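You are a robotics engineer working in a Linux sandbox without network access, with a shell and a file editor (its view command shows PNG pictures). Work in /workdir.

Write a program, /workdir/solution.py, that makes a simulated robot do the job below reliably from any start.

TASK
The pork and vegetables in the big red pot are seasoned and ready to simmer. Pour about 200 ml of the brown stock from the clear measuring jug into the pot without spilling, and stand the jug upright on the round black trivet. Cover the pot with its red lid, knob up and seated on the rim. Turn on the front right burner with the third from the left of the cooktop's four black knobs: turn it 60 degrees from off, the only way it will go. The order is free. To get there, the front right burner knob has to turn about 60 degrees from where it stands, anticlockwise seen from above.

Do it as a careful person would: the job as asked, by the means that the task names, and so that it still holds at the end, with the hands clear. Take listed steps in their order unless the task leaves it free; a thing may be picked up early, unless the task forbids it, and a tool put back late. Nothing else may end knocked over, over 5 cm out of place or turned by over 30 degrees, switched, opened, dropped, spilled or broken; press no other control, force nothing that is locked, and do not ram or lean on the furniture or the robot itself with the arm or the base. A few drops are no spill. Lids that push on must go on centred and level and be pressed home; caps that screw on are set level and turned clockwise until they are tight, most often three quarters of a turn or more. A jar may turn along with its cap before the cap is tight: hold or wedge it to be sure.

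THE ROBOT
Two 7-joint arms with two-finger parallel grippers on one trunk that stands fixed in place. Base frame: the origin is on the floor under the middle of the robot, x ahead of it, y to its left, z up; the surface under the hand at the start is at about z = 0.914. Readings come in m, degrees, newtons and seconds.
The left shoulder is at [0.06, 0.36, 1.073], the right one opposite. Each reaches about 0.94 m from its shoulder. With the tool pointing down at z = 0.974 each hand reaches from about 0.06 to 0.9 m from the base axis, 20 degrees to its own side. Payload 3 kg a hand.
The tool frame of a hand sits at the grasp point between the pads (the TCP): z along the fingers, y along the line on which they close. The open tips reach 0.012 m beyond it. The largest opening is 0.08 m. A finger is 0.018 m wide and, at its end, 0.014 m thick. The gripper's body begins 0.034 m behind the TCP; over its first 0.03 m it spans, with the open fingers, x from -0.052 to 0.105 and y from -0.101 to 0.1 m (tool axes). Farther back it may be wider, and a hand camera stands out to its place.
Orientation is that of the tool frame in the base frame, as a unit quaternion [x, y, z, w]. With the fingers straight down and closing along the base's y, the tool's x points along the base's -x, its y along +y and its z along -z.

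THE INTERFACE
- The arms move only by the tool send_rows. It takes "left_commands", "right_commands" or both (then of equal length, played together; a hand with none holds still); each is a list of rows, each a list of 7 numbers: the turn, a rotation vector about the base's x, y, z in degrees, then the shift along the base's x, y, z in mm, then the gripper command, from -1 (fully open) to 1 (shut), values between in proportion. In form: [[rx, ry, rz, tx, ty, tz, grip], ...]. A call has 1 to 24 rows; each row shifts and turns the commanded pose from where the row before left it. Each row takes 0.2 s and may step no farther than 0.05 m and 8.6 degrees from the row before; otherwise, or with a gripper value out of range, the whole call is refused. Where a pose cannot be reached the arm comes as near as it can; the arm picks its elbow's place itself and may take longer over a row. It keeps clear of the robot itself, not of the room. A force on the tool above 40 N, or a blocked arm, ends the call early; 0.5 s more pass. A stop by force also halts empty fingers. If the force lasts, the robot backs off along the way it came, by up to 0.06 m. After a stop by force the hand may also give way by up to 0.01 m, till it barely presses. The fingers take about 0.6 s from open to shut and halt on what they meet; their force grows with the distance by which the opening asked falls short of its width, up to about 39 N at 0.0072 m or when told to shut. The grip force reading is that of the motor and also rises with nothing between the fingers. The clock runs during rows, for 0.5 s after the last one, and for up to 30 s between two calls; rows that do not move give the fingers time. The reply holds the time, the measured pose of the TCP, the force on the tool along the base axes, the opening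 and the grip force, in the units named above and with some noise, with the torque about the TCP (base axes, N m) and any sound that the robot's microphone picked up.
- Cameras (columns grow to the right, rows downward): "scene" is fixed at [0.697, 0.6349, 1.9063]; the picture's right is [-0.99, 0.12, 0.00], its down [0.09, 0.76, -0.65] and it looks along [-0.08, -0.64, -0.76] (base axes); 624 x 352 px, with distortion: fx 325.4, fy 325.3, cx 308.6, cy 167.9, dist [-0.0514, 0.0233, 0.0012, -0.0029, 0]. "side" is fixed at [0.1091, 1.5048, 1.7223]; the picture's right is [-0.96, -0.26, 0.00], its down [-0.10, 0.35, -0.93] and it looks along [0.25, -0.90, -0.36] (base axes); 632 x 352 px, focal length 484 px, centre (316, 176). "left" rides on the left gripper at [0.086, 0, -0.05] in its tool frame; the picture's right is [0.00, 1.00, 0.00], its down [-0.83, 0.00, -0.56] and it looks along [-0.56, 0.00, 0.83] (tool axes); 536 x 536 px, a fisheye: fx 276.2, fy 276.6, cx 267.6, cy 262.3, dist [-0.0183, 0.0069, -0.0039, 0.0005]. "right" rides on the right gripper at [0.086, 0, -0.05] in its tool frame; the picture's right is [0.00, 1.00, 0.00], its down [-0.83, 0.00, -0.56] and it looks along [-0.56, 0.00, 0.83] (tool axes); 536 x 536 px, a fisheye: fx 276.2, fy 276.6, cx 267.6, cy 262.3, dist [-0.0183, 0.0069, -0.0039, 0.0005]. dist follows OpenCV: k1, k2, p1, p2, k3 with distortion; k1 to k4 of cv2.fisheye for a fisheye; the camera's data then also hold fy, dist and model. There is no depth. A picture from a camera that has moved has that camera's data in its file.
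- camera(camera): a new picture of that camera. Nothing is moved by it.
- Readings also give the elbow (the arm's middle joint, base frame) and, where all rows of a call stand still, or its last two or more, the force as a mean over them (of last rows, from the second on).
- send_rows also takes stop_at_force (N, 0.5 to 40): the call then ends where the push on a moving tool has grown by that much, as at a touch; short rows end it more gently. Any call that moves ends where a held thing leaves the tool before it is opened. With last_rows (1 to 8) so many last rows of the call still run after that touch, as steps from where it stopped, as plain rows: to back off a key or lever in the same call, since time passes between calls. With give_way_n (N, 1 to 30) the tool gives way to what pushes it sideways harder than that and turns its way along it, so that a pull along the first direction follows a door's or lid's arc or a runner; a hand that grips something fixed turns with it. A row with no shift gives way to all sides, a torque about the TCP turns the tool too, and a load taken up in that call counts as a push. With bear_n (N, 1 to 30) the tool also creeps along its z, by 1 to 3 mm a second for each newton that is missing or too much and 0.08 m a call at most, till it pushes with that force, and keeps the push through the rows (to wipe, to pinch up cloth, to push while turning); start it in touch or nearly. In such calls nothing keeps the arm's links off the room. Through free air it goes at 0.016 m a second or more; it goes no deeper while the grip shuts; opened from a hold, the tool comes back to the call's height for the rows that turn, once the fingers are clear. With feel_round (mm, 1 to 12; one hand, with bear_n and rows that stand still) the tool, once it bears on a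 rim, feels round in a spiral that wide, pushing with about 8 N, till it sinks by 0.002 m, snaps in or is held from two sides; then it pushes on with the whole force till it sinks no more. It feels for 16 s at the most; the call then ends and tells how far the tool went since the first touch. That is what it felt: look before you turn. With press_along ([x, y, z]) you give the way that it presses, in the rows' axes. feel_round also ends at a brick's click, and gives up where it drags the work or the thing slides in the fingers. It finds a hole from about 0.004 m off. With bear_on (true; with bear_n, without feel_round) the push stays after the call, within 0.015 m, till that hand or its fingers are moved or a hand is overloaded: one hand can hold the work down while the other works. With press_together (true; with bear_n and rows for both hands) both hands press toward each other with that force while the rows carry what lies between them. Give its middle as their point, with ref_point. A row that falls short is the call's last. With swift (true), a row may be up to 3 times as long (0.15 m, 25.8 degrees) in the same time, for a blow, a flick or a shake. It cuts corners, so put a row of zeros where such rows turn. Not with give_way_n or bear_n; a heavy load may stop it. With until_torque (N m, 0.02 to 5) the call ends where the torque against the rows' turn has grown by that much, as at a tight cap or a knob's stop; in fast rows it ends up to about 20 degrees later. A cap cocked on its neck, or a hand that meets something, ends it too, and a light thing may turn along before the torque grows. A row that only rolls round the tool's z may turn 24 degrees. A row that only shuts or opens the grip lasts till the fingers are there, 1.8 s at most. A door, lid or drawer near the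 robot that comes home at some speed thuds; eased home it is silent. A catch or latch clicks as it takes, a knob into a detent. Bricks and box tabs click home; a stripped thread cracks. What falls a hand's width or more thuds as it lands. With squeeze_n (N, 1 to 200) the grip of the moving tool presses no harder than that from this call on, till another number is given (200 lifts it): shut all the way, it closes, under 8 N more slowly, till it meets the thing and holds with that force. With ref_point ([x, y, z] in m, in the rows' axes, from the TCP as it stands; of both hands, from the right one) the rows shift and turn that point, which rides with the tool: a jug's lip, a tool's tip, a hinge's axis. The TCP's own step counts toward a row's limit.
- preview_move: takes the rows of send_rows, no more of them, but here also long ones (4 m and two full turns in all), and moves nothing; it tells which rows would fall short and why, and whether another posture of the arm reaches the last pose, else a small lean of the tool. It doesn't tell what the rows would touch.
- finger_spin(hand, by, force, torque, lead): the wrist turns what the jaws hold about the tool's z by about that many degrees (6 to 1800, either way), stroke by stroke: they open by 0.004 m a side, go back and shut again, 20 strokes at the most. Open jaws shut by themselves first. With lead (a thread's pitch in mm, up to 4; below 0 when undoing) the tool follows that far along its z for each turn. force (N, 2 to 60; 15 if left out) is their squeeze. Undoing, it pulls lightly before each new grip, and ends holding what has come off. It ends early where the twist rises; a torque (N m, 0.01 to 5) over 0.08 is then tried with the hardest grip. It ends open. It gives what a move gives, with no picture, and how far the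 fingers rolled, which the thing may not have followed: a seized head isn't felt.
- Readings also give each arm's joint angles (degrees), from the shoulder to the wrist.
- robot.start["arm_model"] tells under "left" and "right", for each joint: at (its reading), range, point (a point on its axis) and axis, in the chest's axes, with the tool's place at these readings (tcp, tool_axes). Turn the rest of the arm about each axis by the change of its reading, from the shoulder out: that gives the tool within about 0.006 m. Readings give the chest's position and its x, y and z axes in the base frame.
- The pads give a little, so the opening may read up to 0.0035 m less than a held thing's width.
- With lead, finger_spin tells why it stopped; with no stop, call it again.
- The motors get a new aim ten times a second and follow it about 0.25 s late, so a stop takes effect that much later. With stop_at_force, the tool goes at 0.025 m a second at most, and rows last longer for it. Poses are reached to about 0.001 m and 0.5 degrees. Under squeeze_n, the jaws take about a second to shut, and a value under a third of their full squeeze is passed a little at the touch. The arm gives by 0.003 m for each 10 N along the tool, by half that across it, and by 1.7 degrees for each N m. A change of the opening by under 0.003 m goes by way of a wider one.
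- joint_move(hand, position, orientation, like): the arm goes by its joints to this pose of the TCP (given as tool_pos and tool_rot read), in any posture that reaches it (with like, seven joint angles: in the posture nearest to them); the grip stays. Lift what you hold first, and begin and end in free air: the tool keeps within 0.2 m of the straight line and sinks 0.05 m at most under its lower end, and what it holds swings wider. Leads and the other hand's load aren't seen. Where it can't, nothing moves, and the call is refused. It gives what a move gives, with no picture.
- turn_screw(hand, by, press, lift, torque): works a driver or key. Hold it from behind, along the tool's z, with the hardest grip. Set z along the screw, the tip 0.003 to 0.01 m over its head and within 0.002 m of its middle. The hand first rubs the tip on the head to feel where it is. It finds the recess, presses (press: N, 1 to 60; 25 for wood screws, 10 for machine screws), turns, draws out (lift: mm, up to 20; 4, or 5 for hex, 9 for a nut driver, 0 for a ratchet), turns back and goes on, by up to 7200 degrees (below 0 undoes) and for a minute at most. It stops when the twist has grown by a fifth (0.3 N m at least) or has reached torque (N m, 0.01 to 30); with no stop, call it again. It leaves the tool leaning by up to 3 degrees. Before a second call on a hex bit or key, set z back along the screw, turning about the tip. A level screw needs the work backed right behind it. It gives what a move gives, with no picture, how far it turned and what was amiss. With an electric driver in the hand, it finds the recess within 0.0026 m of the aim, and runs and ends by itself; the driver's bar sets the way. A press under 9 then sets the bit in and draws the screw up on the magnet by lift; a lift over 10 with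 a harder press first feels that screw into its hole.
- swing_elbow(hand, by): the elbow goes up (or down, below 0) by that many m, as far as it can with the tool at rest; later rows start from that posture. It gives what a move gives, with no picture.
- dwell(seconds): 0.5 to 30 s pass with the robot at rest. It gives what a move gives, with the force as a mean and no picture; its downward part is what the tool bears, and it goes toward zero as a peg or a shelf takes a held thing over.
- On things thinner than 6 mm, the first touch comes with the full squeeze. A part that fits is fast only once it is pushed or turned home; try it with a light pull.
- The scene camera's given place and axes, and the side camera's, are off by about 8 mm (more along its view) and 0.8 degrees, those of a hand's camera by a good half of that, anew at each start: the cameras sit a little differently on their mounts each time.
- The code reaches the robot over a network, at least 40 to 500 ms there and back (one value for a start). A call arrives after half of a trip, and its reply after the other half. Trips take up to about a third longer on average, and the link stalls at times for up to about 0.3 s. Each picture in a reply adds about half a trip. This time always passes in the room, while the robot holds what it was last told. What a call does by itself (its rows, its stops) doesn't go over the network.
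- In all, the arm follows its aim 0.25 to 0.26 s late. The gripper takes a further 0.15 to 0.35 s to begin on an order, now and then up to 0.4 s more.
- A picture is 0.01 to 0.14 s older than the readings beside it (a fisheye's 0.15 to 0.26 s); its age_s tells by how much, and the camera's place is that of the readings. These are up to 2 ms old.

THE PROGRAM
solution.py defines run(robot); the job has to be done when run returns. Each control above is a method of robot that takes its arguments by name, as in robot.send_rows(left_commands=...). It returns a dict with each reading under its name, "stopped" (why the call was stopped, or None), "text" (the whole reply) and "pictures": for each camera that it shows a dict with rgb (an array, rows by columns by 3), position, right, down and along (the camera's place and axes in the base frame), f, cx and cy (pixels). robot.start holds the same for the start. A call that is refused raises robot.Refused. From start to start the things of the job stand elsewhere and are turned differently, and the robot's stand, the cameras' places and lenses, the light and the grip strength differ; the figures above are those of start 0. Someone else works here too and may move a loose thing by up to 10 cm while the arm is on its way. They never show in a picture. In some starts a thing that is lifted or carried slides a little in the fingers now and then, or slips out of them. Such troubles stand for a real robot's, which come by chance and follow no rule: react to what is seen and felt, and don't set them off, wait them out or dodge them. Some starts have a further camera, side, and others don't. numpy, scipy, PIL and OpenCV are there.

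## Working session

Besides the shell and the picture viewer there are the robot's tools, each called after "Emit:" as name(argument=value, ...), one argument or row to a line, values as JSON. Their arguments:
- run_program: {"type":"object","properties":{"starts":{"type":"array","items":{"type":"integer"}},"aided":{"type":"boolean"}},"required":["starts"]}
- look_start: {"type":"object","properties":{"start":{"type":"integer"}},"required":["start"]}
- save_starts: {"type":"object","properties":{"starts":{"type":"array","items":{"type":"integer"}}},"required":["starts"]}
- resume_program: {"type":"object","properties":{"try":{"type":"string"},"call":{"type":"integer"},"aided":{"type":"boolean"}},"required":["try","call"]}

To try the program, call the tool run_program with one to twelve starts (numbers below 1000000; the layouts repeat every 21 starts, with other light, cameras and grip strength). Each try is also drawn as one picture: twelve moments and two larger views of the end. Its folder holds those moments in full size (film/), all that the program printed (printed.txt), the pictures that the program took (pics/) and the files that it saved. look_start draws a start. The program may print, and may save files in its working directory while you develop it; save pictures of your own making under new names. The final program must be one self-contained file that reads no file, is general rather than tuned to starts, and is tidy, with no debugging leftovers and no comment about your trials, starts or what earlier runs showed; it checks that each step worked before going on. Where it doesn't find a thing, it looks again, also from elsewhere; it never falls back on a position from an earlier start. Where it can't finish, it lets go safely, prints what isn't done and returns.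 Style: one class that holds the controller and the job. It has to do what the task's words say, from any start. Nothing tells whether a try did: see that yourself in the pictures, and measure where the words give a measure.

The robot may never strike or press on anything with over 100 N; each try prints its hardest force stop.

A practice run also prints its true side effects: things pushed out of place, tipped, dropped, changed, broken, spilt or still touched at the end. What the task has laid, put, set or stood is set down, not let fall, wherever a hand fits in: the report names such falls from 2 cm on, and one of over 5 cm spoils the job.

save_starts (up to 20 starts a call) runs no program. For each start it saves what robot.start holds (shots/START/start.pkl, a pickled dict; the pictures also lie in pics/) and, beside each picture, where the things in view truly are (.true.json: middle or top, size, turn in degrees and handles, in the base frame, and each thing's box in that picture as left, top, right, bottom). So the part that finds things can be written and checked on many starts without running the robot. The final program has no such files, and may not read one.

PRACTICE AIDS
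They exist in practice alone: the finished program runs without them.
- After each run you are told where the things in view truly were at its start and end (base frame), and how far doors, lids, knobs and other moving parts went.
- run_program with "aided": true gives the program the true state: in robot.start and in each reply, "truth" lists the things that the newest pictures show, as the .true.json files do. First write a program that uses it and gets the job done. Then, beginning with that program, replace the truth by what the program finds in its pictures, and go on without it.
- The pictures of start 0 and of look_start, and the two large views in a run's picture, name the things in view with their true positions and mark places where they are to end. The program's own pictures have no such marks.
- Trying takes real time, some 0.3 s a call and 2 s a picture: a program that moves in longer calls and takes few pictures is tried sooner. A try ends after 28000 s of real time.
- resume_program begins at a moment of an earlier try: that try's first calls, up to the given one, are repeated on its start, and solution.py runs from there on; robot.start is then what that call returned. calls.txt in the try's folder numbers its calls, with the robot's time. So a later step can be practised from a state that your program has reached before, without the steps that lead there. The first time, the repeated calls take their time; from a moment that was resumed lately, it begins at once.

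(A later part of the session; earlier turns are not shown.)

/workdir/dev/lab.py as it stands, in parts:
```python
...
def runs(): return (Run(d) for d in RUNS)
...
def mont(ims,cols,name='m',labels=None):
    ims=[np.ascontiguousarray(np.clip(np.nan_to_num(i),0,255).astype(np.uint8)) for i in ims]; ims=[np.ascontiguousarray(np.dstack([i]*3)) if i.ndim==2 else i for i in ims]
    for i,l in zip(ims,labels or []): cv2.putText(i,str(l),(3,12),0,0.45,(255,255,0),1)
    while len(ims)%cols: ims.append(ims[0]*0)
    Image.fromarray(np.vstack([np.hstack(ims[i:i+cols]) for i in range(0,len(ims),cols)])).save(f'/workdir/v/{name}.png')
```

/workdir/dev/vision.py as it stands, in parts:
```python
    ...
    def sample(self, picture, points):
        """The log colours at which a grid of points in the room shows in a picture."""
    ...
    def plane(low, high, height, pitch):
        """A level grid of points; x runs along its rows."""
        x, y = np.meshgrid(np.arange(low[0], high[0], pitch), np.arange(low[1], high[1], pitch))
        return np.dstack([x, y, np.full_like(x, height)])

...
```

```bash
cd /workdir; cat dev/t3.py; cat dev/t10.py; cat dev/show.py; ls runs; ls runs/013_start118; cat runs/013_start118/log.txt | cut -c1-230 | head -220
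```

```text
from lab import *
def foot(name): 
    def f(p):
        t=p['truth'][name]; return np.array([*t['centre'][:2],t['foot_top_z'][0] if name=='pot lid' else COUNTER])
    return f
T={'jug':(lambda p:jug(p)[0],'A B J0 J1 J2 J3 T0 K0 S0 S1'),'trivet':(foot('trivet'),'B C J0 J2 V0 W0'),
'lid':(foot('pot lid'),'A D J1 L0 L1 L2'),
'pot':(lambda p:np.array([*p['truth']['red pot rim']['top'][:2],COUNTER]),'D P0 P1 Q0 M0 M1'),'knob':(foot('front right burner knob'),'A D N0 N1 N2 N4')}
if __name__=='__main__':
    rs=list(runs())
    for k,(tr,views) in T.items():
        print(k)
        for v in views.split():
            E=[];F=[]
            for r in rs:
                p=r[v]
                if p is None: continue
                t=tr(p); t0=time.time(); g,s=r.c.votes([p],RINGS[k][0],t,0.13); d=np.linalg.norm(g-t,axis=2); b=np.where(d<0.008,s,-1); c0=g.reshape(-1,3)[b.argmax()]; t1=time.time()
                c,_,q=r.c.fit([p],RINGS[k],c0); t2=time.time(); h=p['axes'][:,0]; h=h/np.linalg.norm(h[:2]); f=np.array([-h[1],h[0]]); e=1000*(c-t)[:2]; E.append([e@h[:2],e@f,1000*r.c.grown,q,b.max()])
                b=np.where((d>0.02)&((k!='knob')|(d<0.08)),s,-1); c,_,q=r.c.fit([p],RINGS[k],g.reshape(-1,3)[b.argmax()]); F.append([q if np.linalg.norm(c-t)>0.01 else 0,b.max()])
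            E=np.array(E); F=np.array(F); m=E.mean(0); s=E.std(0); print('  %-3s %4.1f±%.1f %4.1f±%.1f r%4.1f  agree min %.2f false max %.2f   votes min %.2f false %.2f  product %.2f / %.2f  %.2fs %.2fs'%(v,m[0],s[0],m[1],s[1],m[2],E[:,3].min(),F[:,0].max(),E[:,4].min(),F[:,1].max(),(E[:,3]*E[:,4]).min(),(F[:,0]*F[:,1]).max(),t1-t0,t2-t1))
    for r in rs:
        for v in 'L2 M0 M1 M2 M3'.split():
            p=r[v]
            if p is None: continue
            t=p['truth']['pot lid']; tr=np.array([*t['centre'][:2],t['handles'][0][2]-0.063]); g=p['tool'][0]-0.063*UP if v!='M3' else tr
            c,R,q=r.c.fit([p],RINGS['lid'],g,True); print(r.n,v,'err',(1000*(c-tr)).round(1),'from tool',(1000*(c-g)).round(1),'tilt',np.degrees(turn_of(R))[:2].round(1),t['tilt'],'%.2f'%q)
from lab import *
rs=list(runs()); H=np.arange(-180,180,1.0)
for views in ('J0 J1 J2 J3','A B C D','J0','T0','K0','S0','S1'):
    print(views); rows=[[],[],[],[]]
    for r in rs:
        ps=r.pics(views)
        if not ps: continue
        ax,h=jug(ps[-1]); c,q=r.c.fit(ps,STOCK,ax); c[2]=COUNTER; t=time.time(); b,lead=r.c.jug_heading(ps,c); t=time.time()-t
        for k in range(3):
            s=r.c.parts[k]; near=abs(wrap(H-h))<6; rows[k].append('%2.0f/%-2.0f'%(s[near].max(),s[abs(wrap(H-h))>25].max())+'%+d'%wrap(H[near][s[near].argmax()]-h))
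        rows[3].append('%+4d %2.0f'%(wrap(b-h),lead))
    for x in rows: print('   ',' '.join(x))
print(t)
import sys,pickle,glob,numpy as np,cv2
from PIL import Image
# show.py cols scale files...
cols=int(sys.argv[1]);sc=float(sys.argv[2]);ims=[]
for f in sys.argv[3:]:
    im=cv2.resize(pickle.load(open(f,'rb'))['rgb'],None,fx=sc,fy=sc,interpolation=cv2.INTER_AREA if sc<1 else cv2.INTER_CUBIC)
    cv2.putText(im,f.split('start')[-1].replace('/snap','').replace('.pkl',''),(3,12),0,0.45,(255,255,0),1); ims.append(im)
while len(ims)%cols: ims.append(ims[0]*0)
Image.fromarray(np.vstack([np.hstack(ims[i:i+cols]) for i in range(0,len(ims),cols)])).save('v/m.png')
003_start0
004_start0
005_start0
006_start0
007_start0
008_start4
009_start1
010_start1
011_start3
012_start27
012_start40
012_start43
012_start7
013_start102
013_start104
013_start107
013_start110
013_start113
013_start114
013_start115
013_start116
013_start117
013_start118
013_start119
013_start120
calls.txt
film
film.png
log.txt
mount.npy
pics
printed.txt
shift.npy
snap_01_A.pkl
snap_02_B.pkl
snap_03_C.pkl
snap_04_D.pkl
snap_05_J0.pkl
snap_06_J1.pkl
snap_07_J2.pkl
snap_08_J3.pkl
snap_09_T0.pkl
snap_10_T1.pkl
snap_11_K0.pkl
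snap_12_S0.pkl
snap_13_S1.pkl
snap_14_S2.pkl
snap_15_S3.pkl
snap_16_U0.pkl
snap_17_P0.pkl
snap_18_P1.pkl
snap_19_R0.pkl
snap_20_R1.pkl
snap_21_V0.pkl
snap_22_W0.pkl
snap_23_V1.pkl
snap_24_V2.pkl
snap_25_V3.pkl
snap_26_Q0.pkl
snap_27_L0.pkl
snap_28_L1.pkl
snap_29_L2.pkl
snap_30_M0.pkl
snap_31_M1.pkl
snap_32_M2.pkl
snap_33_M3.pkl
snap_34_N0.pkl
snap_35_N1.pkl
snap_36_N2.pkl
snap_37_N3.pkl
snap_38_N4.pkl
solution.py
  3.8    4 send [ 0.4242 -0.3607  1.287 ] F [-0.1, -0.6, -0.6] M [0.04, 0.05, 0.01] mF  g 0.1 w 0.0799 q [  5 -33  -4 118  -2  94   2] m55 elb -0.375   
  5.6    6 join [ 0.5463 -0.2696  1.2658] F [0.1, 0.1, 0.8] M [-0.01, 0.04, 0.02] mF  g 0.0 w 0.0799 q [  8  -4   2  92   2 101  10] m77 elb -0.349   
      snap A
  8.2   18 join [ 0.5005 -0.0734  1.2598] F [0.3, 0.0, -1.0] M [-0.02, 0.0, 0.0] mF  g 0.1 w 0.0799 q [ 21  -6  11  97   1  88 -58] m76 elb -0.325   
      snap B
 10.0   23 join [ 4.5880e-01 -9.0000e-04  1.2236e+00] F [-0.1, 0.3, 0.7] M [0.02, 0.03, 0.0] mF  g 0.0 w 0.0799 q [ 28 -14  17 115 -15  64 -87] m58 elb -0.337   
 11.5   25 join [0.417 0.072 1.186] F [-0.4, 0.7, -0.5] M [-0.06, -0.02, -0.07] mF  g 0.1 w 0.0799 q [  34  -16   19  129  -32   38 -120] m44 elb -0.344   
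      snap C
 13.3   32 join [ 0.5252 -0.1479  1.2235] F [-0.3, 0.1, -0.6] M [-0.02, -0.04, -0.03] mF  g 0.1 w 0.0799 q [  12  -28   14  138  -29   33 -129] m35 elb -0.358   
      snap D
 14.9   38 join [0.4416 0.0295 1.1651] F [0.8, -0.6, -1.1] M [0.04, 0.02, 0.01] mF  g 0.1 w 0.0799 q [  21  -11   28  119  -16   60 -114] m54 elb -0.320   
      snap J0
 16.3   45 join [ 0.4657 -0.072   1.1606] F [0.0, 0.0, -0.4] M [0.01, -0.01, 0.0] mF  g 0.0 w 0.0799 q [  20  -16   16  124   -3   64 -134] m49 elb -0.344   
      snap J1
 18.4   52 join [0.4962 0.1163 1.1592] F [0.7, 0.2, -0.8] M [0.02, 0.01, 0.0] mF  g 0.1 w 0.0799 q [  33   13   19   91  -14   72 -116] m82 elb -0.257   
      snap J2
 20.7   61 join [0.3596 0.0419 1.1308] F [-0.2, 0.4, -0.4] M [-0.06, 0.01, 0.01] mF  g 0.1 w 0.0799 q [ 37 -18  25 134 -38  54 -88] m40 elb -0.347   
      snap J3
 22.7   68 send [0.3597 0.0421 1.1309] F [0.5, 0.0, -0.5] M [0.01, -0.01, 0.01] mF [0.0, 0.1, 0.11] g 0.0 w 0.0699 q [ 37 -18  24 134 -38  54 -88] m40 elb -0.345   
 26.5   74 join [0.5879 0.0145 1.151 ] F [0.0, -1.0, 0.6] M [0.01, -0.03, 0.01] mF  g 0.1 w 0.0699 q [28 16  9 85 -3 79 40] m79 elb -0.269   
 28.1   78 send [0.5874 0.0132 1.0867] F [0.4, 0.9, 1.1] M [0.01, 0.02, -0.03] mF  g 0.0 w 0.0699 q [27 17  9 94 -3 70 40] m79 elb -0.270   
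      snap T0
 30.1   86 send [0.5862 0.0147 1.0405] F [0.8, 0.2, 0.1] M [-0.01, 0.04, 0.0] mF  g 0.0 w 0.0699 q [28 19  9 98 -3 64 40] m76 elb -0.266   
      snap T1
 32.3   96 send [0.5864 0.0146 1.0407] F [1.1, -0.2, 0.3] M [0.0, -0.05, 0.03] mF [0.18, -0.35, -0.17] g 31.8 w 0.0221 q [28 19  9 98 -3 64 40] m75 elb -0.266   
 36.1  111 send [0.5212 0.1023 1.0407] F [0.8, 2.6, 2.7] M [0.06, 0.05, -0.06] mF  g 31.6 w 0.0221 q [ 26  21  22  97  -9  64 -26] m77 elb -0.250   
      jug in hand: centre [-14.  -1.  72.] handle [-95.  -1.  80.] tilt 0 (meant 0) w 0.0221 Mh -0.046 dc 0.0704
 39.9  123 send [0.424  0.0534 1.0406] F [-1.1, 2.9, 0.1] M [0.21, 0.19, 0.15] mF  g 32.4 w 0.0221 q [  17    3   32  120   -2   57 -106] m53 elb -0.296   
      jug in hand: centre [-14.  -0.  72.] handle [-94.  -1.  80.] tilt 0 (meant 0) w 0.0221 Mh -0.260 dc 0.0704
 41.9  128 send [0.4241 0.053  1.0408] F [0.1, 0.6, 0.2] M [-0.03, 0.0, 0.02] mF [-0.15, -0.04, 0.03] g 0.1 w 0.0699 q [  17    3   32  120   -2   57 -106] m53 elb -0.296   
 43.5  131 send [0.4243 0.053  1.1298] F [-0.1, -0.7, 0.0] M [-0.04, 0.0, 0.02] mF  g 0.0 w 0.0699 q [  16   -2   32  112    1   70 -108] m62 elb -0.302   
   spun: off [-0. -1.  0.] -1
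 44.9  133 join [0.4458 0.0434 1.1661] F [-0.3, 0.1, -0.5] M [-0.03, 0.01, -0.04] mF  g 0.0 w 0.0699 q [ 17  -5  34 112 -20  68 -96] m62 elb -0.303   
      snap K0
 46.5  141 join [0.4123 0.0587 1.1432] F [0.1, -0.3, -0.2] M [0.01, -0.04, 0.03] mF  g 0.1 w 0.0699 q [  3  -7  57 119 -41  68 -77] m55 elb -0.288   
 48.0  142 join [0.378  0.0756 1.1213] F [0.4, 0.1, -0.2] M [-0.01, -0.02, 0.02] mF  g 0.1 w 0.0699 q [ -5   8  81 120 -70  89 -55] m53 elb -0.283   
      snap S0
 50.4  152 send [0.3862 0.0709 1.0403] F [-0.1, 0.7, 0.5] M [0.01, -0.03, 0.01] mF  g 0.1 w 0.0699 q [ 25  29  57 123 -96 117 -39] m51 elb -0.217   
      snap S1
 52.4  158 send [0.4236 0.0541 1.0414] F [0.5, 0.0, 0.4] M [-0.01, 0.03, -0.01] mF  g 0.1 w 0.0699 q [ 20  28  57 124 -98 113 -40] m50 elb -0.233   
      snap S2
 54.5  169 send [0.4234 0.0542 1.0414] F [-0.4, 0.3, -0.2] M [-0.05, -0.03, 0.05] mF [-0.17, 0.03, -0.04] g 32.6 w 0.0219 q [ 20  28  57 124 -98 113 -40] m49 elb -0.233   
      snap S3
 58.1  182 send [0.5053 0.0165 1.0935] F [-3.2, 0.7, 2.3] M [0.18, 0.29, -0.02] mF  g 32.2 w 0.0219 q [-15   7  71 121 -71  69 -63] m52 elb -0.304   
      jug in hand: centre [-14.  -0.  74.] handle [-93.  -0.  80.] tilt 32 (meant 33) w 0.0219 Mh -0.339 dc 0.0308
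 59.4  188 send [0.5062 0.0149 1.1122] F [-0.1, -0.1, -6.0] M [0.08, 0.19, -0.03] mF  g 32.4 w 0.0219 q [-17   3  71 121 -68  67 -66] m53 elb -0.299   
 61.2  193 dwel [0.506  0.0152 1.1121] F [-0.2, 0.6, -5.7] M [0.12, 0.17, 0.01] mF [0.06, 0.41, -5.94] g 32.0 w 0.0219 q [-17   3  71 121 -68  67 -66] m53 elb -0.299   
weight 5.94
      jug in hand: centre [-13.  -1.  74.] handle [-94.   0.  79.] tilt 32 (meant 33) w 0.0219 Mh -0.205 dc 0.0323
      snap U0
 63.9  208 send [0.5058 0.0155 1.2735] F [0.9, -0.3, -6.2] M [0.07, 0.21, 0.0] mF  g 32.1 w 0.0219 q [-13 -12  62 108 -48  68 -90] m65 elb -0.284   
      jug in hand: centre [-14.  -0.  73.] handle [-94.   1.  80.] tilt 32 (meant 33) w 0.0219 Mh -0.220 dc 0.0313
 68.9  276 send [ 0.5584 -0.3632  1.2863] F [-0.2, 0.2, -6.2] M [0.04, 0.13, 0.03] mF  g 32.3 w 0.0219 q [   0  -34    0  138  -30   28 -142] m35 elb -0.362   
      snap P0
      jug in hand: centre [-14.  -0.  73.] handle [-94.  -0.  80.] tilt 38 (meant 38) w 0.0219 Mh -0.136 dc 0.0226
 71.9  341 send [ 0.6659 -0.3956  1.2311] F [-2.0, 0.3, -6.2] M [0.03, 0.08, -0.01] mF  g 31.9 w 0.0219 q [   2  -12   -5  125  -27   24 -147] m48 elb -0.366   
      snap P1
      jug in hand: centre [-14.  -0.  73.] handle [-93.  -0.  80.] tilt 43 (meant 44) w 0.0219 Mh -0.085 dc 0.0148
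 73.7  407 send [ 0.678  -0.3984  1.2341] F [-0.9, -0.1, -5.6] M [0.0, -0.01, 0.03] mF  g 32.2 w 0.0219 q [   4   -9   -6  119  -19   33 -153] m55 elb -0.366   
 80.3  457 dwel [ 0.6779 -0.3984  1.2345] F [1.2, -1.4, -6.0] M [0.0, 0.05, 0.0] mF [0.04, -0.07, -6.03] g 32.2 w 0.0219 q [   4   -9   -6  119  -19   33 -153] m55 elb -0.366   
w0 6.03
      jug in hand: centre [-14.  -0.  73.] handle [-94.  -0.  80.] tilt 49 (meant 50) w 0.0219 Mh -0.048 dc 0.0044
 83.7  918 send [ 0.7007 -0.4058  1.2374] F [0.4, -0.5, -4.6] M [-0.04, -0.06, -0.02] mF [0.05, 0.02, -5.23] g 31.7 w 0.0219 q [   5   -1   -7  105   -9   49 -162] m47 elb -0.368   
      jug in hand: centre [-14.  -1.  73.] handle [-94.   0.  80.] tilt 61 (meant 61) w 0.0219 Mh 0.069 dc -0.0130
      snap R0
 85.3 1207 send [ 0.6774 -0.399   1.2332] F [-0.3, -0.5, -5.1] M [0.01, 0.03, 0.0] mF  g 32.1 w 0.0219 q [   4   -9   -6  118  -18   33 -154] m55 elb -0.365   
 91.9 1520 dwel [ 0.6778 -0.3991  1.233 ] F [0.1, 0.9, -4.9] M [-0.03, 0.03, 0.02] mF [-0.01, 0.02, -4.75] g 31.9 w 0.0219 q [   4   -9   -6  119  -18   33 -154] m55 elb -0.365   
POUR tilt 61.5 out 130.47910295616722
      jug in hand: centre [-14.  -0.  73.] handle [-94.   0.  80.] tilt 50 (meant 50) w 0.0219 Mh -0.020 dc 0.0043
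 95.7 1790 send [ 0.7071 -0.4073  1.2375] F [0.0, 0.4, -3.7] M [0.01, -0.06, -0.02] mF [0.01, 0.03, -4.14] g 32.0 w 0.0219 q [   5    2   -8  100   -7   54 -164] m45 elb -0.365   
      jug in hand: centre [-14.  -1.  73.] handle [-94.   0.  79.] tilt 64 (meant 64) w 0.0219 Mh 0.055 dc -0.0176
      snap R1
 97.5 1918 send [ 0.6764 -0.3988  1.2341] F [-1.4, 0.2, -4.1] M [0.02, 0.0, 0.0] mF  g 32.0 w 0.0219 q [   4   -9   -6  119  -20   33 -153] m55 elb -0.368   
104.1 1951 dwel [ 0.6766 -0.3987  1.234 ] F [-0.2, 0.6, -3.7] M [-0.02, 0.01, -0.03] mF [0.03, -0.02, -3.94] g 32.4 w 0.0219 q [   4   -9   -6  119  -20   33 -153] m55 elb -0.368   
POUR tilt 64.2808358817533 out 213.04791029561676
      jug in hand: centre [-14.  -1.  73.] handle [-94.  -0.  80.] tilt 49 (meant 50) w 0.0219 Mh -0.004 dc 0.0049
106.5 1973 send [ 0.5449 -0.3598  1.2889] F [0.0, -0.5, -4.8] M [0.04, 0.11, -0.01] mF  g 31.9 w 0.0219 q [   0  -37    1  142  -34   25 -138] m32 elb -0.356   
      jug in hand: centre [-13.  -1.  73.] handle [-94.   0.  79.] tilt 34 (meant 35) w 0.0219 Mh -0.117 dc 0.0286
trivet heading -40.0
111.7 1989 send [0.4452 0.0652 1.2605] F [-0.2, 0.4, -4.2] M [-0.02, 0.12, -0.02] mF  g 31.9 w 0.0219 q [   2  -25   45  127  -37   31 -112] m47 elb -0.305   
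112.8 1996 join [0.4459 0.0647 1.2608] F [0.1, -0.1, -3.4] M [-0.05, 0.12, 0.03] mF  g 31.7 w 0.0219 q [  10  -22   38  126  -44   34 -107] m48 elb -0.321   
      snap V0
      jug in hand: centre [-14.   0.  74.] handle [-94.  -0.  80.] tilt 31 (meant 32) w 0.0219 Mh -0.126 dc 0.0325
115.2 2008 send [0.4406 0.1171 1.1585] F [0.4, -0.7, -4.1] M [-0.04, 0.16, -0.03] mF  g 32.5 w 0.0219 q [ -1 -11  54 126 -70  30 -83] m47 elb -0.291   
      snap W0
117.0 2017 dwel [0.4406 0.117  1.1586] F [-0.2, 0.6, -3.3] M [-0.03, 0.14, 0.02] mF [0.0, -0.01, -4.11] g 32.3 w 0.0219 q [ -1 -11  54 126 -70  30 -83] m47 elb -0.291   
      jug in hand: centre [-14.  -0.  74.] handle [-95.   0.  80.] tilt 30 (meant 30) w 0.0219 Mh -0.143 dc 0.0353
119.2 2025 send [0.4866 0.2201 1.1437] F [1.4, 0.3, -4.2] M [0.0, 0.15, 0.02] mF  g 32.0 w 0.0219 q [ 11  22  56 103 -89  53 -81] m70 elb -0.264   
      snap V1
122.0 2042 dwel [0.4864 0.2201 1.1438] F [-0.9, 0.1, -3.3] M [-0.03, 0.15, -0.02] mF [0.26, 0.04, -3.85] g 32.2 w 0.0219 q [ 11  22  56 103 -89  53 -81] m70 elb -0.264   
      jug in hand: centre [-14.  -0.  73.] handle [-94.   0.  80.] tilt 30 (meant 30) w 0.0219 Mh -0.153 dc 0.0345
124.7 2053 send [0.4857 0.2208 1.109 ] F [0.1, -0.3, -3.4] M [0.02, 0.03, -0.01] mF  g 32.3 w 0.0219 q [ 12  25  56 105 -94  54 -76] m69 elb -0.257  stopped in row 10 (right hand): the force on the tool changed by as much as was a
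      jug in hand: centre [-14.  -0.  73.] handle [-94.   0.  80.] tilt 29 (meant 30) w 0.0219 Mh -0.025 dc 0.0353
   landed [0.5 1.3 0.5]
127.3 2065 send [0.4438 0.2113 1.09  ] F [0.1, -0.1, -4.2] M [-0.05, 0.21, 0.03] mF  g 31.7 w 0.0219 q [  17   21   53  115 -110   63  -58] m54 elb -0.249   
      jug in hand: centre [-13.  -1.  73.] handle [-94.  -0.  80.] tilt 15 (meant 15) w 0.0219 Mh -0.216 dc 0.0554
130.1 2081 send [0.4065 0.2017 1.0605] F [0.3, -0.7, -1.5] M [-0.03, 0.14, -0.02] mF  g 31.9 w 0.0219 q [  25   23   50  123 -124   81  -44] m40 elb -0.230   
      jug in hand: centre [-14.  -1.  72.] handle [-94.   0.  80.] tilt 0 (meant 0) w 0.0219 Mh -0.143 dc 0.0714
132.3 2090 send [0.4062 0.2017 1.0595] F [-0.7, -0.1, -0.7] M [0.0, 0.06, 0.07] mF [-0.25, -0.33, -0.75] g 32.3 w 0.0219 q [  26   23   49  123 -124   81  -44] m40 elb -0.232   
      jug in hand: centre [-15.  -1.  71.] handle [-95.   0.  80.] tilt 0 (meant 0) w 0.0219 Mh -0.059 dc 0.0717
   height 0.12750000000000006
134.5 2095 send [0.4062 0.2017 1.0596] F [0.3, -0.2, 0.2] M [0.03, 0.01, 0.04] mF [-0.09, 0.03, -0.07] g 0.0 w 0.0698 q [  26   23   49  123 -124   81  -44] m40 elb -0.232   
136.1 2102 send [0.3677 0.1915 1.0587] F [0.3, 0.4, 0.2] M [-0.04, 0.0, 0.0] mF  g 0.0 w 0.0698 q [  27   20   51  127 -120   84  -42] m44 elb -0.229   
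      snap V2
   jug off [0. 0. 0.]
137.9 2108 send [0.3671 0.1917 1.1494] F [-0.7, 0.4, 0.4] M [0.0, -0.05, 0.0] mF  g 0.0 w 0.0698 q [  23    7   54  125 -112   72  -49] m49 elb -0.267   
139.6 2113 join [0.3846 0.1953 1.1609] F [0.0, 0.1, 0.4] M [0.02, 0.0, 0.01] mF  g 0.0 w 0.0698 q [-10   7  81 117 -83  54 -74] m57 elb -0.286   
141.1 2116 join [0.4005 0.1996 1.1724] F [-1.2, -0.4, -0.6] M [-0.01, -0.02, 0.0] mF  g 0.0 w 0.0698 q [ -8  32  89 103 -68  72 -96] m67 elb -0.302   
      snap V3
143.1 2123 send [0.4005 0.1996 1.1719] F [0.3, -0.2, 0.1] M [-0.03, 0.06, -0.03] mF [0.15, -0.02, -0.12] g 0.1 w 0.0799 q [ -8  32  89 103 -68  72 -96] m67 elb -0.302   
144.8 2128 join [0.4196 0.1605 1.1736] F [-0.1, -0.6, -0.1] M [-0.02, -0.02, -0.02] mF  g 0.1 w 0.0799 q [ -19    3   81  111  -39   50 -110] m63 elb -0.288   
146.0 2131 join [0.4385 0.1221 1.176 ] F [-0.1, 0.4, 0.0] M [0.03, -0.01, 0.01] mF  g 0.0 w 0.0799 q [ -15  -12   68  118  -22   42 -122] m56 elb -0.277   
147.1 2134 join [0.4749 0.0444 1.1808] F [-0.1, 0.3, 0.0] M [-0.03, -0.01, -0.01] mF  g 0.0 w 0.0799 q [ -12  -21   55  126  -12   35 -133] m47 elb -0.283   
148.5 2137 join [ 0.5487 -0.1099  1.1889] F [0.3, 0.1, 0.8] M [-0.03, 0.01, -0.03] mF  g 0.0 w 0.0799 q [ -19  -28   46  136    0   25 -152] m37 elb -0.274   
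149.7 2139 join [ 0.6224 -0.2646  1.1972] F [-0.2, 0.6, 0.2] M [-0.05, -0.01, 0.0] mF  g 0.1 w 0.0799 q [ -24  -20   32  136   -5   16 -159] m37 elb -0.303   
150.9 2142 join [ 0.6961 -0.4188  1.2059] F [-0.2, 1.5, 0.2] M [0.0, 0.0, -0.04] mF  g 0.1 w 0.0799 q [ -30   -6   24  126  -10   11 -165] m43 elb -0.352   
      snap Q0
152.9 2150 join [ 0.5651 -0.404   1.1797] F [-0.2, -0.5, 0.0] M [-0.01, 0.0, 0.0] mF  g 0.0 w 0.0799 q [ -19  -27   16  142  -32   29 -121] m31 elb -0.317   
154.4 2153 join [ 0.4347 -0.3891  1.155 ] F [0.8, 0.3, 0.1] M [0.02, 0.02, 0.01] mF  g 0.1 w 0.0799 q [  0 -42   8 152 -35  61 -96] m22 elb -0.348   
      snap L0
156.4 2160 join [ 0.4567 -0.4139  1.0253] F [0.2, -0.9, -0.3] M [0.0, 0.0, 0.01] mF  g 0.1 w 0.0799 q [  7 -24   3 158 -70  57 -56] m15 elb -0.361   
      snap L1
158.8 2168 send [ 0.4722 -0.4524  0.9779] F [0.3, -0.3, 0.3] M [-0.01, -0.04, 0.01] mF  g 0.1 w 0.0799 q [  2 -14  -1 157 -81  51 -48] m17 elb -0.361   
      snap L2
160.7 2177 send [ 0.4721 -0.4523  0.978 ] F [-0.3, 0.0, 0.2] M [-0.1, 0.33, -0.27] mF [0.12, 0.03, 0.32] g 32.2 w 0.053 q [  2 -14  -1 157 -81  51 -48] m17 elb -0.361   
162.1 2182 send [ 0.471  -0.4464  0.9968] F [0.2, -0.6, -18.3] M [-0.03, -0.01, 0.0] mF  g 32.3 w 0.053 q [  3 -18   0 157 -78  52 -51] m17 elb -0.362   
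163.2 2185 dwel [ 0.4712 -0.4463  0.9972] F [0.3, 0.1, -16.1] M [-0.01, 0.0, 0.04] mF [-0.04, -0.08, -16.67] g 31.9 w 0.053 q [  3 -18   0 157 -78  52 -51] m17 elb -0.362   
weight 16.67
      lid in hand [-0.2  0.3 -1.2] [ -0.2   0.3 -30.2] 0 [0.933, 1.002] w 0.053
165.6 2194 send [ 0.4718 -0.4163  1.1677] F [-0.6, -0.2, -16.6] M [0.03, 0.01, -0.05] mF  g 31.9 w 0.053 q [  8 -34   3 147 -58  67 -77] m26 elb -0.370   
      lid in hand [ 0.2  0.3 -0.7] [  0.2   0.3 -29.7] 0 [1.103, 1.172] w 0.053
169.9 2211 send [ 0.6423 -0.3809  1.1733] F [-0.2, 0.1, -16.1] M [0.03, -0.01, 0.02] mF  g 32.1 w 0.053 q [  10  -13  -15  133  -72   14 -104] m41 elb -0.379   
      snap M0
      lid in hand [-0.3 -0.1 -1.3] [ -0.3  -0.1 -30.3] 1 [1.107, 1.179] w 0.053
173.3 2229 send [ 0.7651 -0.4204  1.1414] F [-0.5, 0.8, -17.2] M [-0.03, 0.04, -0.03] mF  g 32.5 w 0.053 q [   7   11  -17  112  -60    6 -112] m38 elb -0.368   
      snap M1
      lid in hand [-1.1  0.4 -1.4] [ -0.1   0.4 -30.4] 1 [1.075, 1.148] w 0.053
175.7 2242 send [ 0.8483 -0.4493  1.1273] F [0.8, -0.3, -15.8] M [0.01, 0.05, 0.01] mF  g 32.3 w 0.053 q [  -2   25   -8   95  -44    8 -128] m40 elb -0.382   
      snap M2
      lid in hand [-0.3  0.3 -1.3] [ -0.3   0.3 -30.3] 0 [1.062, 1.133] w 0.053
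176.8 2249 send [ 0.8508 -0.4513  1.1269] F [0.6, 0.3, -16.4] M [0.01, 0.02, 0.01] mF  g 31.7 w 0.053 q [  -3   26   -8   94  -43    8 -129] m40 elb -0.379   
      lid in hand [-0.8  0.3 -0.9] [  0.2   0.3 -29.9] 0 [1.062, 1.132] w 0.053
179.1 2346 send [ 0.8502 -0.4512  1.1138] F [-1.7, 0.5, -8.4] M [0.17, -0.24, 0.36] mF  g 32.1 w 0.053 q [  -1   27  -10   95  -45    6 -126] m39 elb -0.377  stopped in row 8 (right hand): the force on the tool changed by as much 
      lid in hand [-0.2  0.2 -0.8] [ -0.2   0.2 -29.8] 0 [1.05, 1.118] w 0.053
181.7 2568 send [ 0.8498 -0.4508  1.114 ] F [0.1, -0.7, -0.2] M [0.05, -0.05, 0.03] mF [-0.26, 0.02, -2.96] g 0.0 w 0.0801 q [  -2   27  -10   95  -45    6 -127] m39 elb -0.381   
183.7 2573 send [ 0.7874 -0.4298  1.1599] F [-0.6, 0.2, 0.1] M [0.0, 0.0, 0.01] mF  g 0.1 w 0.0801 q [   2   13  -11  108  -50    8 -123] m41 elb -0.373   
      snap M3
   lid [0.851, -0.451, 1.084] [1.05, 1.118] [ 0.85  -0.45   1.054]
186.6 2584 send [ 0.7874 -0.4297  1.1599] F [0.3, -0.5, 0.0] M [0.01, 0.0, 0.01] mF [-0.04, 0.03, -0.19] g 0.0 w 0.0352 q [   2   13  -11  108  -50    8 -123] m41 elb -0.373   
188.1 2587 join [ 0.6766 -0.3197  1.1526] F [0.7, -0.3, 0.3] M [0.05, 0.01, 0.02] mF  g 0.0 w 0.0352 q [   5   -6   -3  129  -37   15 -136] m45 elb -0.359   
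189.3 2590 join [ 0.5666 -0.2084  1.1452] F [-0.9, -1.1, -0.8] M [0.04, 0.01, 0.02] mF  g 0.1 w 0.0352 q [  11  -20    6  141  -18   26 -149] m33 elb -0.360   
      snap N0
195.2 2605 join [ 0.6091 -0.2378  1.1654] F [0.7, 0.3, -0.7] M [-0.01, -0.01, 0.01] mF  g 0.1 w 0.0352 q [  4   0   8 105   0  75  58] m61 elb -0.341   
196.6 2609 join [ 0.6838 -0.3427  1.0548] F [0.3, -1.0, 0.8] M [0.04, 0.03, 0.01] mF  g 0.0 w 0.0352 q [ 6 21 -8 91 13 79 39] m78 elb -0.353   
      snap N1
198.2 2615 join [ 0.672  -0.3309  1.0222] F [0.3, -0.6, 0.4] M [0.03, 0.03, 0.01] mF  g 0.0 w 0.0352 q [ 11  14  -9 108   2  58  46] m66 elb -0.341   
199.4 2619 join [ 0.6604 -0.3187  0.9898] F [0.4, 0.5, 0.7] M [-0.01, 0.03, -0.01] mF  g 0.1 w 0.0352 q [ 21  11 -16 121 -13  40  61] m53 elb -0.329   
      snap N2
202.5 2633 send [ 0.6694 -0.3284  0.9411] F [-0.7, 0.0, 0.2] M [-0.03, -0.01, 0.02] mF  g 0.0 w 0.0352 q [ 20  17 -16 121 -13  34  60] m53 elb -0.326   
204.9 2644 send [ 0.6693 -0.3285  0.9411] F [0.9, -0.2, -0.4] M [0.17, 0.13, -0.03] mF [-0.14, -0.07, 0.05] g 19.5 w 0.0098 q [ 20  17 -16 121 -13  34  60] m53 elb -0.323   
208.7 2662 send [ 0.6694 -0.328   0.9411] F [5.0, 0.7, 1.4] M [0.09, -0.11, 0.08] mF  g 19.2 w 0.0098 q [  0  15   3 125   6  26 -17] m49 elb -0.357   
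211.0 2673 send [ 0.6695 -0.328   0.9411] F [0.9, -0.3, 0.4] M [-0.01, -0.01, -0.01] mF [0.11, -0.16, 0.22] g 0.2 w 0.0352 q [  0  15   3 125   6  26 -17] m49 elb -0.357   
212.4 2682 send [ 0.6559 -0.3308  0.9883] F [0.1, 0.7, -0.7] M [0.0, 0.01, -0.02] mF  g 0.0 w 0.0352 q [ -1   8   3 126   6  31 -17] m47 elb -0.357   
      snap N3
213.9 2690 send [ 0.6255 -0.3008  1.0479] F [0.3, 0.3, -0.6] M [-0.02, 0.04, 0.0] mF  g 0.0 w 0.0352 q [  1  -2   4 129   4  38 -12] m45 elb -0.351   
216.0 2696 join [ 0.6831 -0.3427  1.0548] F [0.1, -0.4, -0.4] M [0.0, -0.05, 0.0] mF  g 0.1 w 0.0352 q [ 5 21 -8 92 13 80 39] m78 elb -0.355   
      snap N4
218.1 2703 join [ 0.4999 -0.2003  1.2498] F [-0.5, -0.6, -0.4] M [0.02, -0.01, -0.01] mF  g 0.1 w 0.0352 q [ 13 -16   6 110   2  86  38] m64 elb -0.351   
```

```bash
cd /workdir; d=runs/013_start118; python dev/show.py 6 0.55 $d/snap_0{1,2,3,4,5}*.pkl $d/snap_{09,12,13,15,17,18,21,22,23,25,26,27,28,30,31,33,34,35,38}*.pkl
```

```text
(no output)
```

View /workdir/v/m.png

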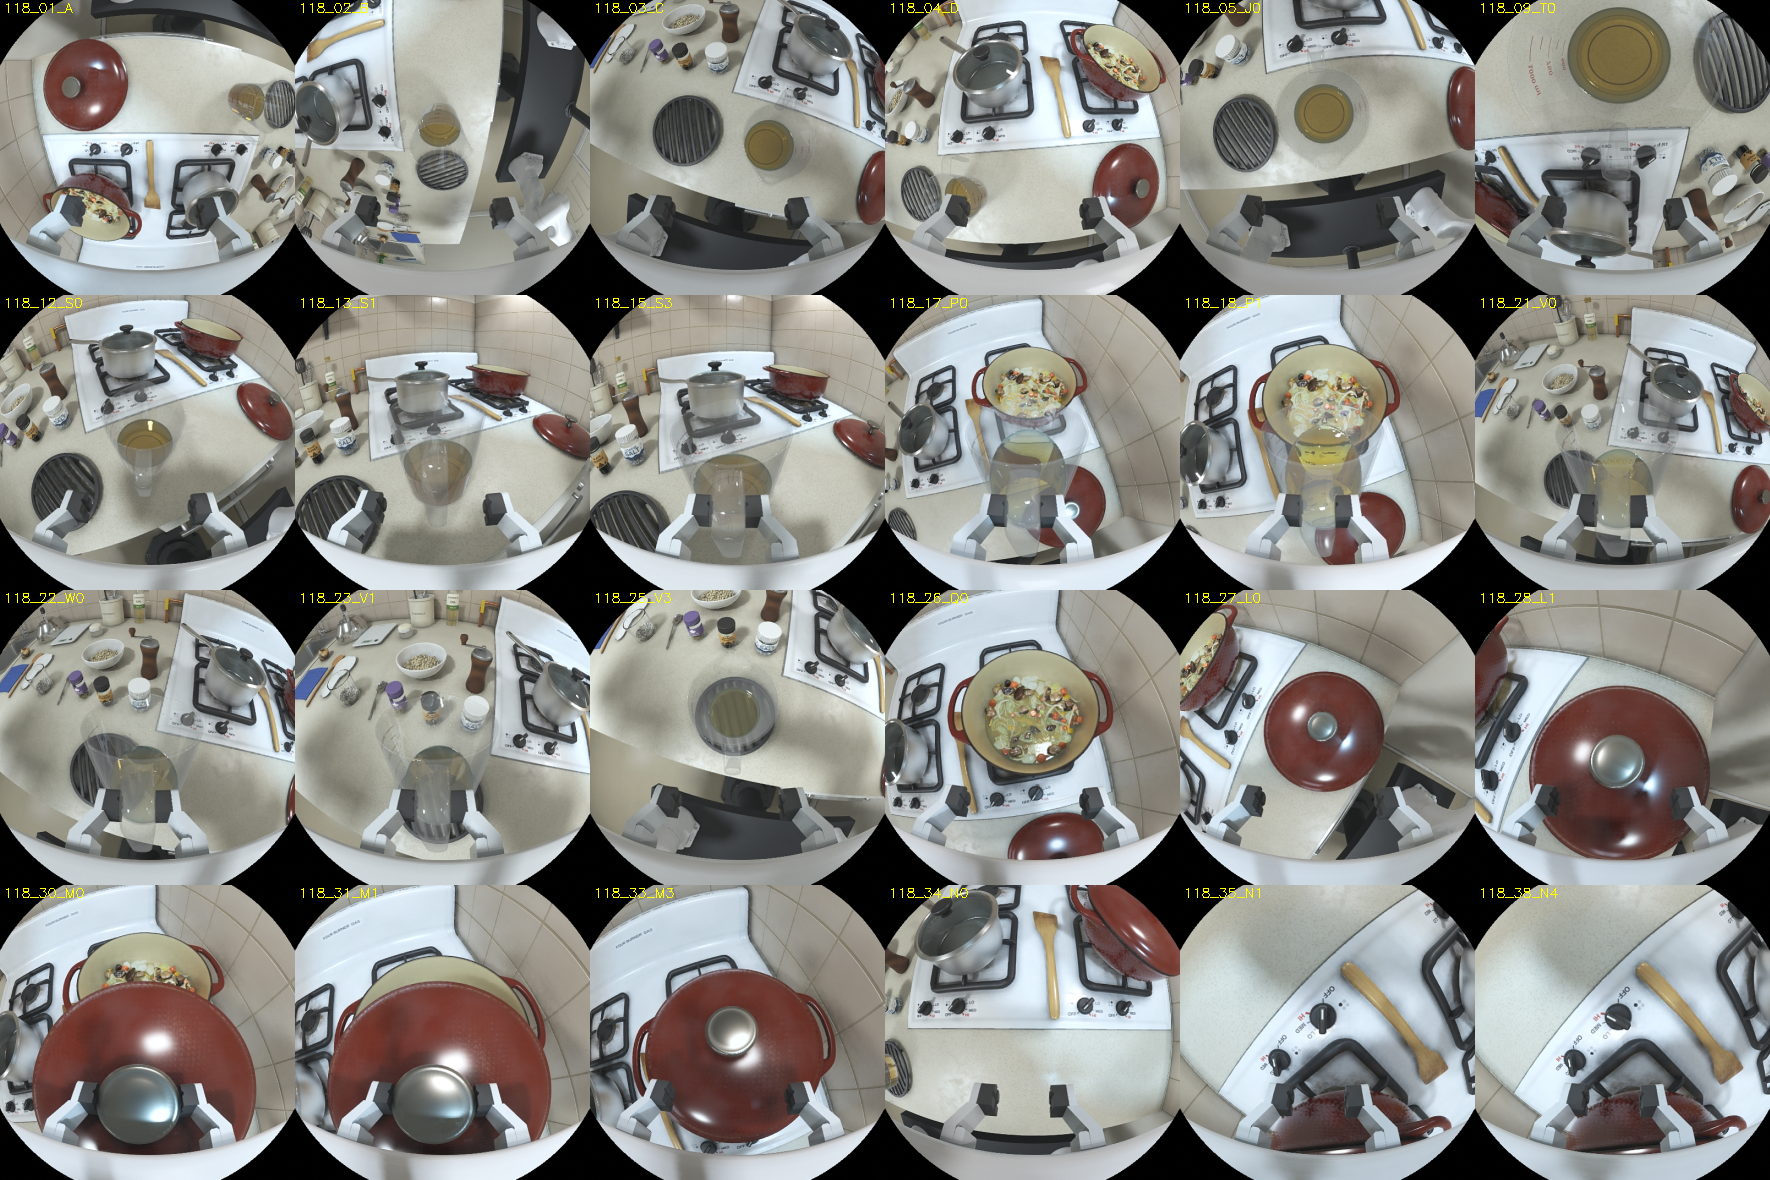

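```bash
cd /workdir/dev; cat > t12.py <<'E'
from lab import *
ims=[];lab=[]
for r in runs():
    for v in 'N0 N1 N2 N3 N4'.split():
        p=r[v]
        if p is None: continue
        t=p['truth']['front right burner knob']; c=np.array(t['centre'])
        if v=='N1': print(t)
        g=r.c.plane(c-0.03,c+0.03,t['foot_top_z'][1],0.0002)[:300,:300]
        ims.append(np.exp(r.c.sample(p,g))[::-1]-10); lab.append(r.n+v)
mont(ims,5,labels=lab)
E
python t12.py
```

```text
Traceback (most recent call last):
  File "/workdir/dev/t12.py", line 9, in <module>
    g=r.c.plane(c-0.03,c+0.03,t['foot_top_z'][1],0.0002)[:300,:300]
                              ~^^^^^^^^^^^^^^
KeyError: 'foot_top_z'
```

View /workdir/v/m.png

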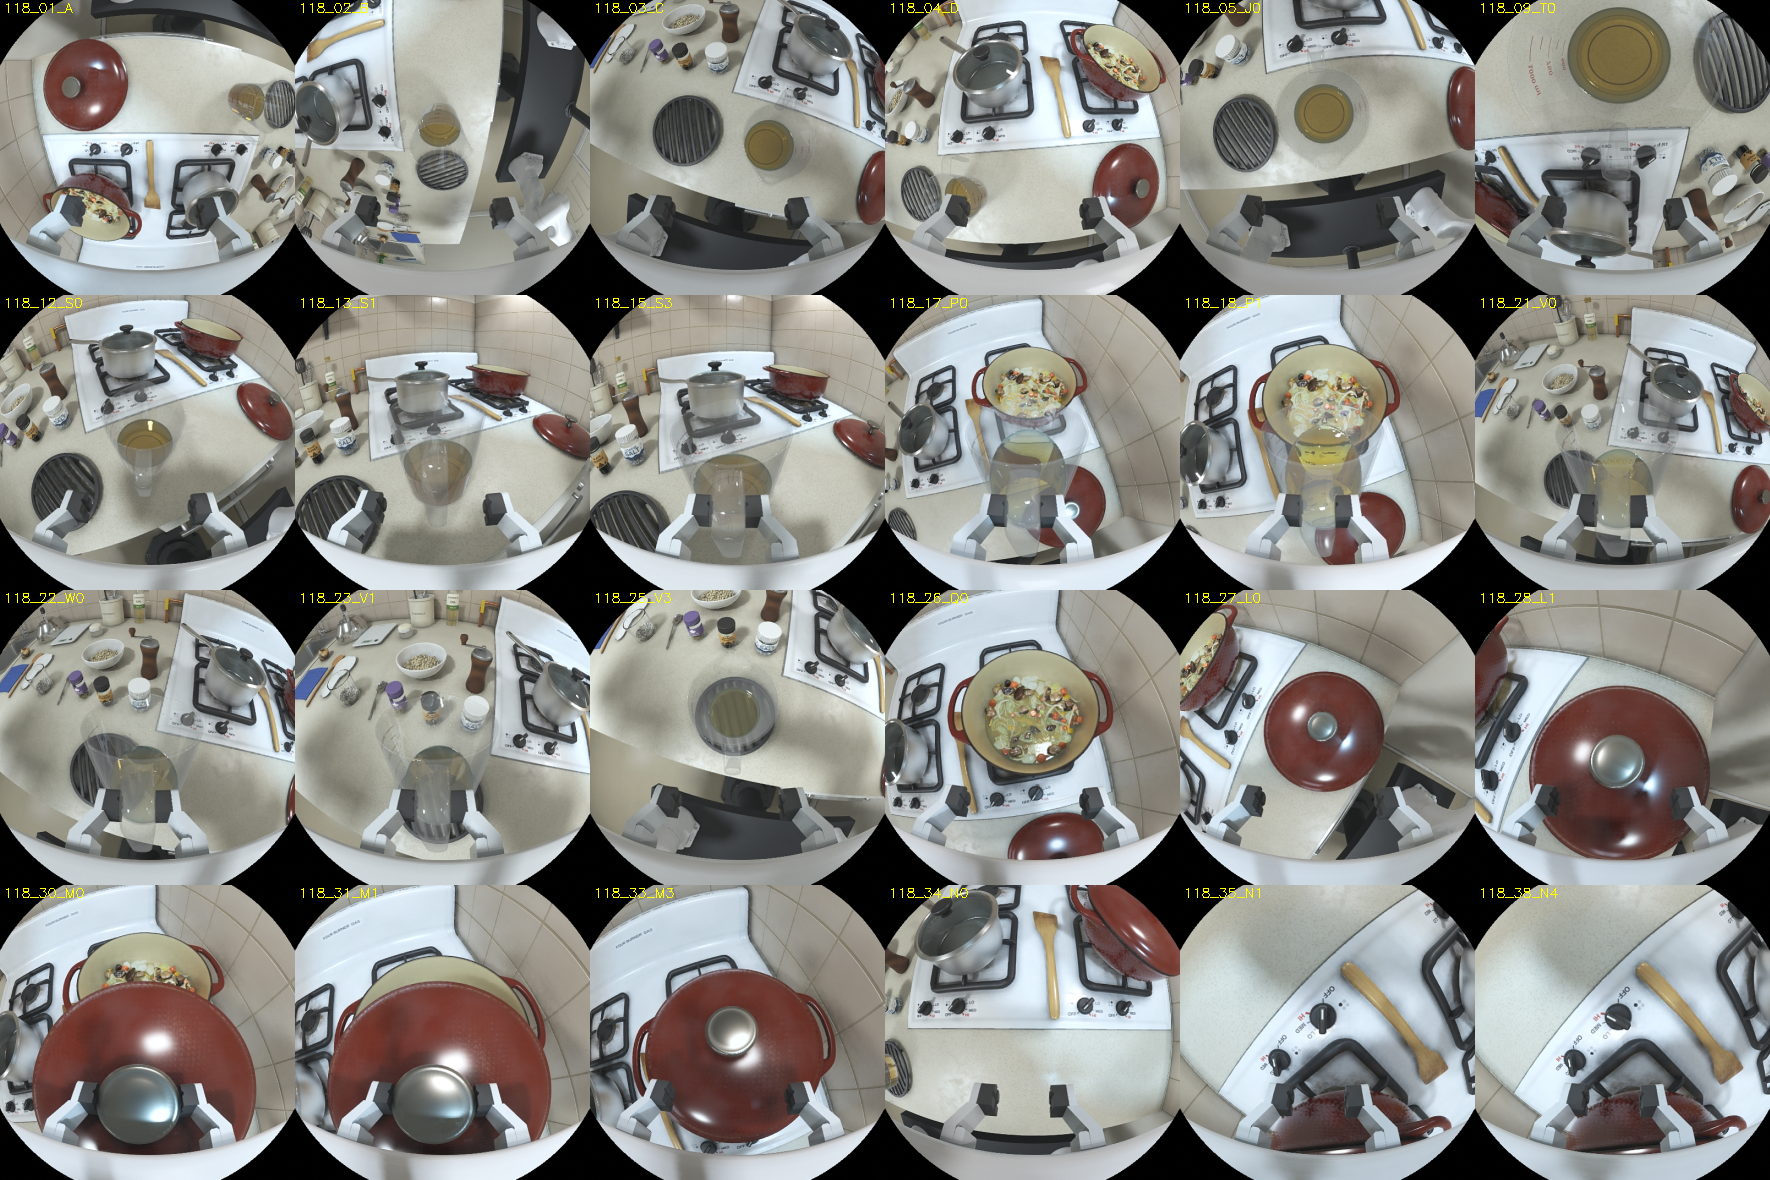

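```bash
cd /workdir/dev; sed -i "s/t\['foot_top_z'\]\[1\]/0.946/" t12.py; sed -i 's/0.0002)\[:300,:300\]/0.0003)[:200,:200]/' t12.py; python t12.py
```

```text
{'name': 'front right burner knob', 'centre': [0.669, -0.228, 0.925], 'handles': [[0.669, -0.228, 0.934]], 'moves': 'turns', 'axis': [0.0, 0.0, 1.0], 'pivot': [0.669, -0.228, 0.916], 'now': 0.0, 'shut_open': [0.0, 150.0]}
{'name': 'front right burner knob', 'centre': [0.769, -0.328, 0.925], 'handles': [[0.769, -0.328, 0.934]], 'moves': 'turns', 'axis': [0.0, 0.0, 1.0], 'pivot': [0.769, -0.328, 0.916], 'now': 0.0, 'shut_open': [0.0, 150.0]}
{'name': 'front right burner knob', 'centre': [0.669, -0.228, 0.925], 'handles': [[0.669, -0.228, 0.934]], 'moves': 'turns', 'axis': [0.0, 0.0, 1.0], 'pivot': [0.669, -0.228, 0.916], 'now': 0.0, 'shut_open': [0.0, 150.0]}
{'name': 'front right burner knob', 'centre': [0.669, -0.278, 0.925], 'handles': [[0.669, -0.278, 0.934]], 'moves': 'turns', 'axis': [0.0, 0.0, 1.0], 'pivot': [0.669, -0.278, 0.916], 'now': 0.0, 'shut_open': [0.0, 150.0]}
{'name': 'front right burner knob', 'centre': [0.669, -0.328, 0.925], 'handles': [[0.669, -0.328, 0.934]], 'moves': 'turns', 'axis': [0.0, 0.0, 1.0], 'pivot': [0.669, -0.328, 0.916], 'now': 0.0, 'shut_open': [0.0, 150.0]}
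```

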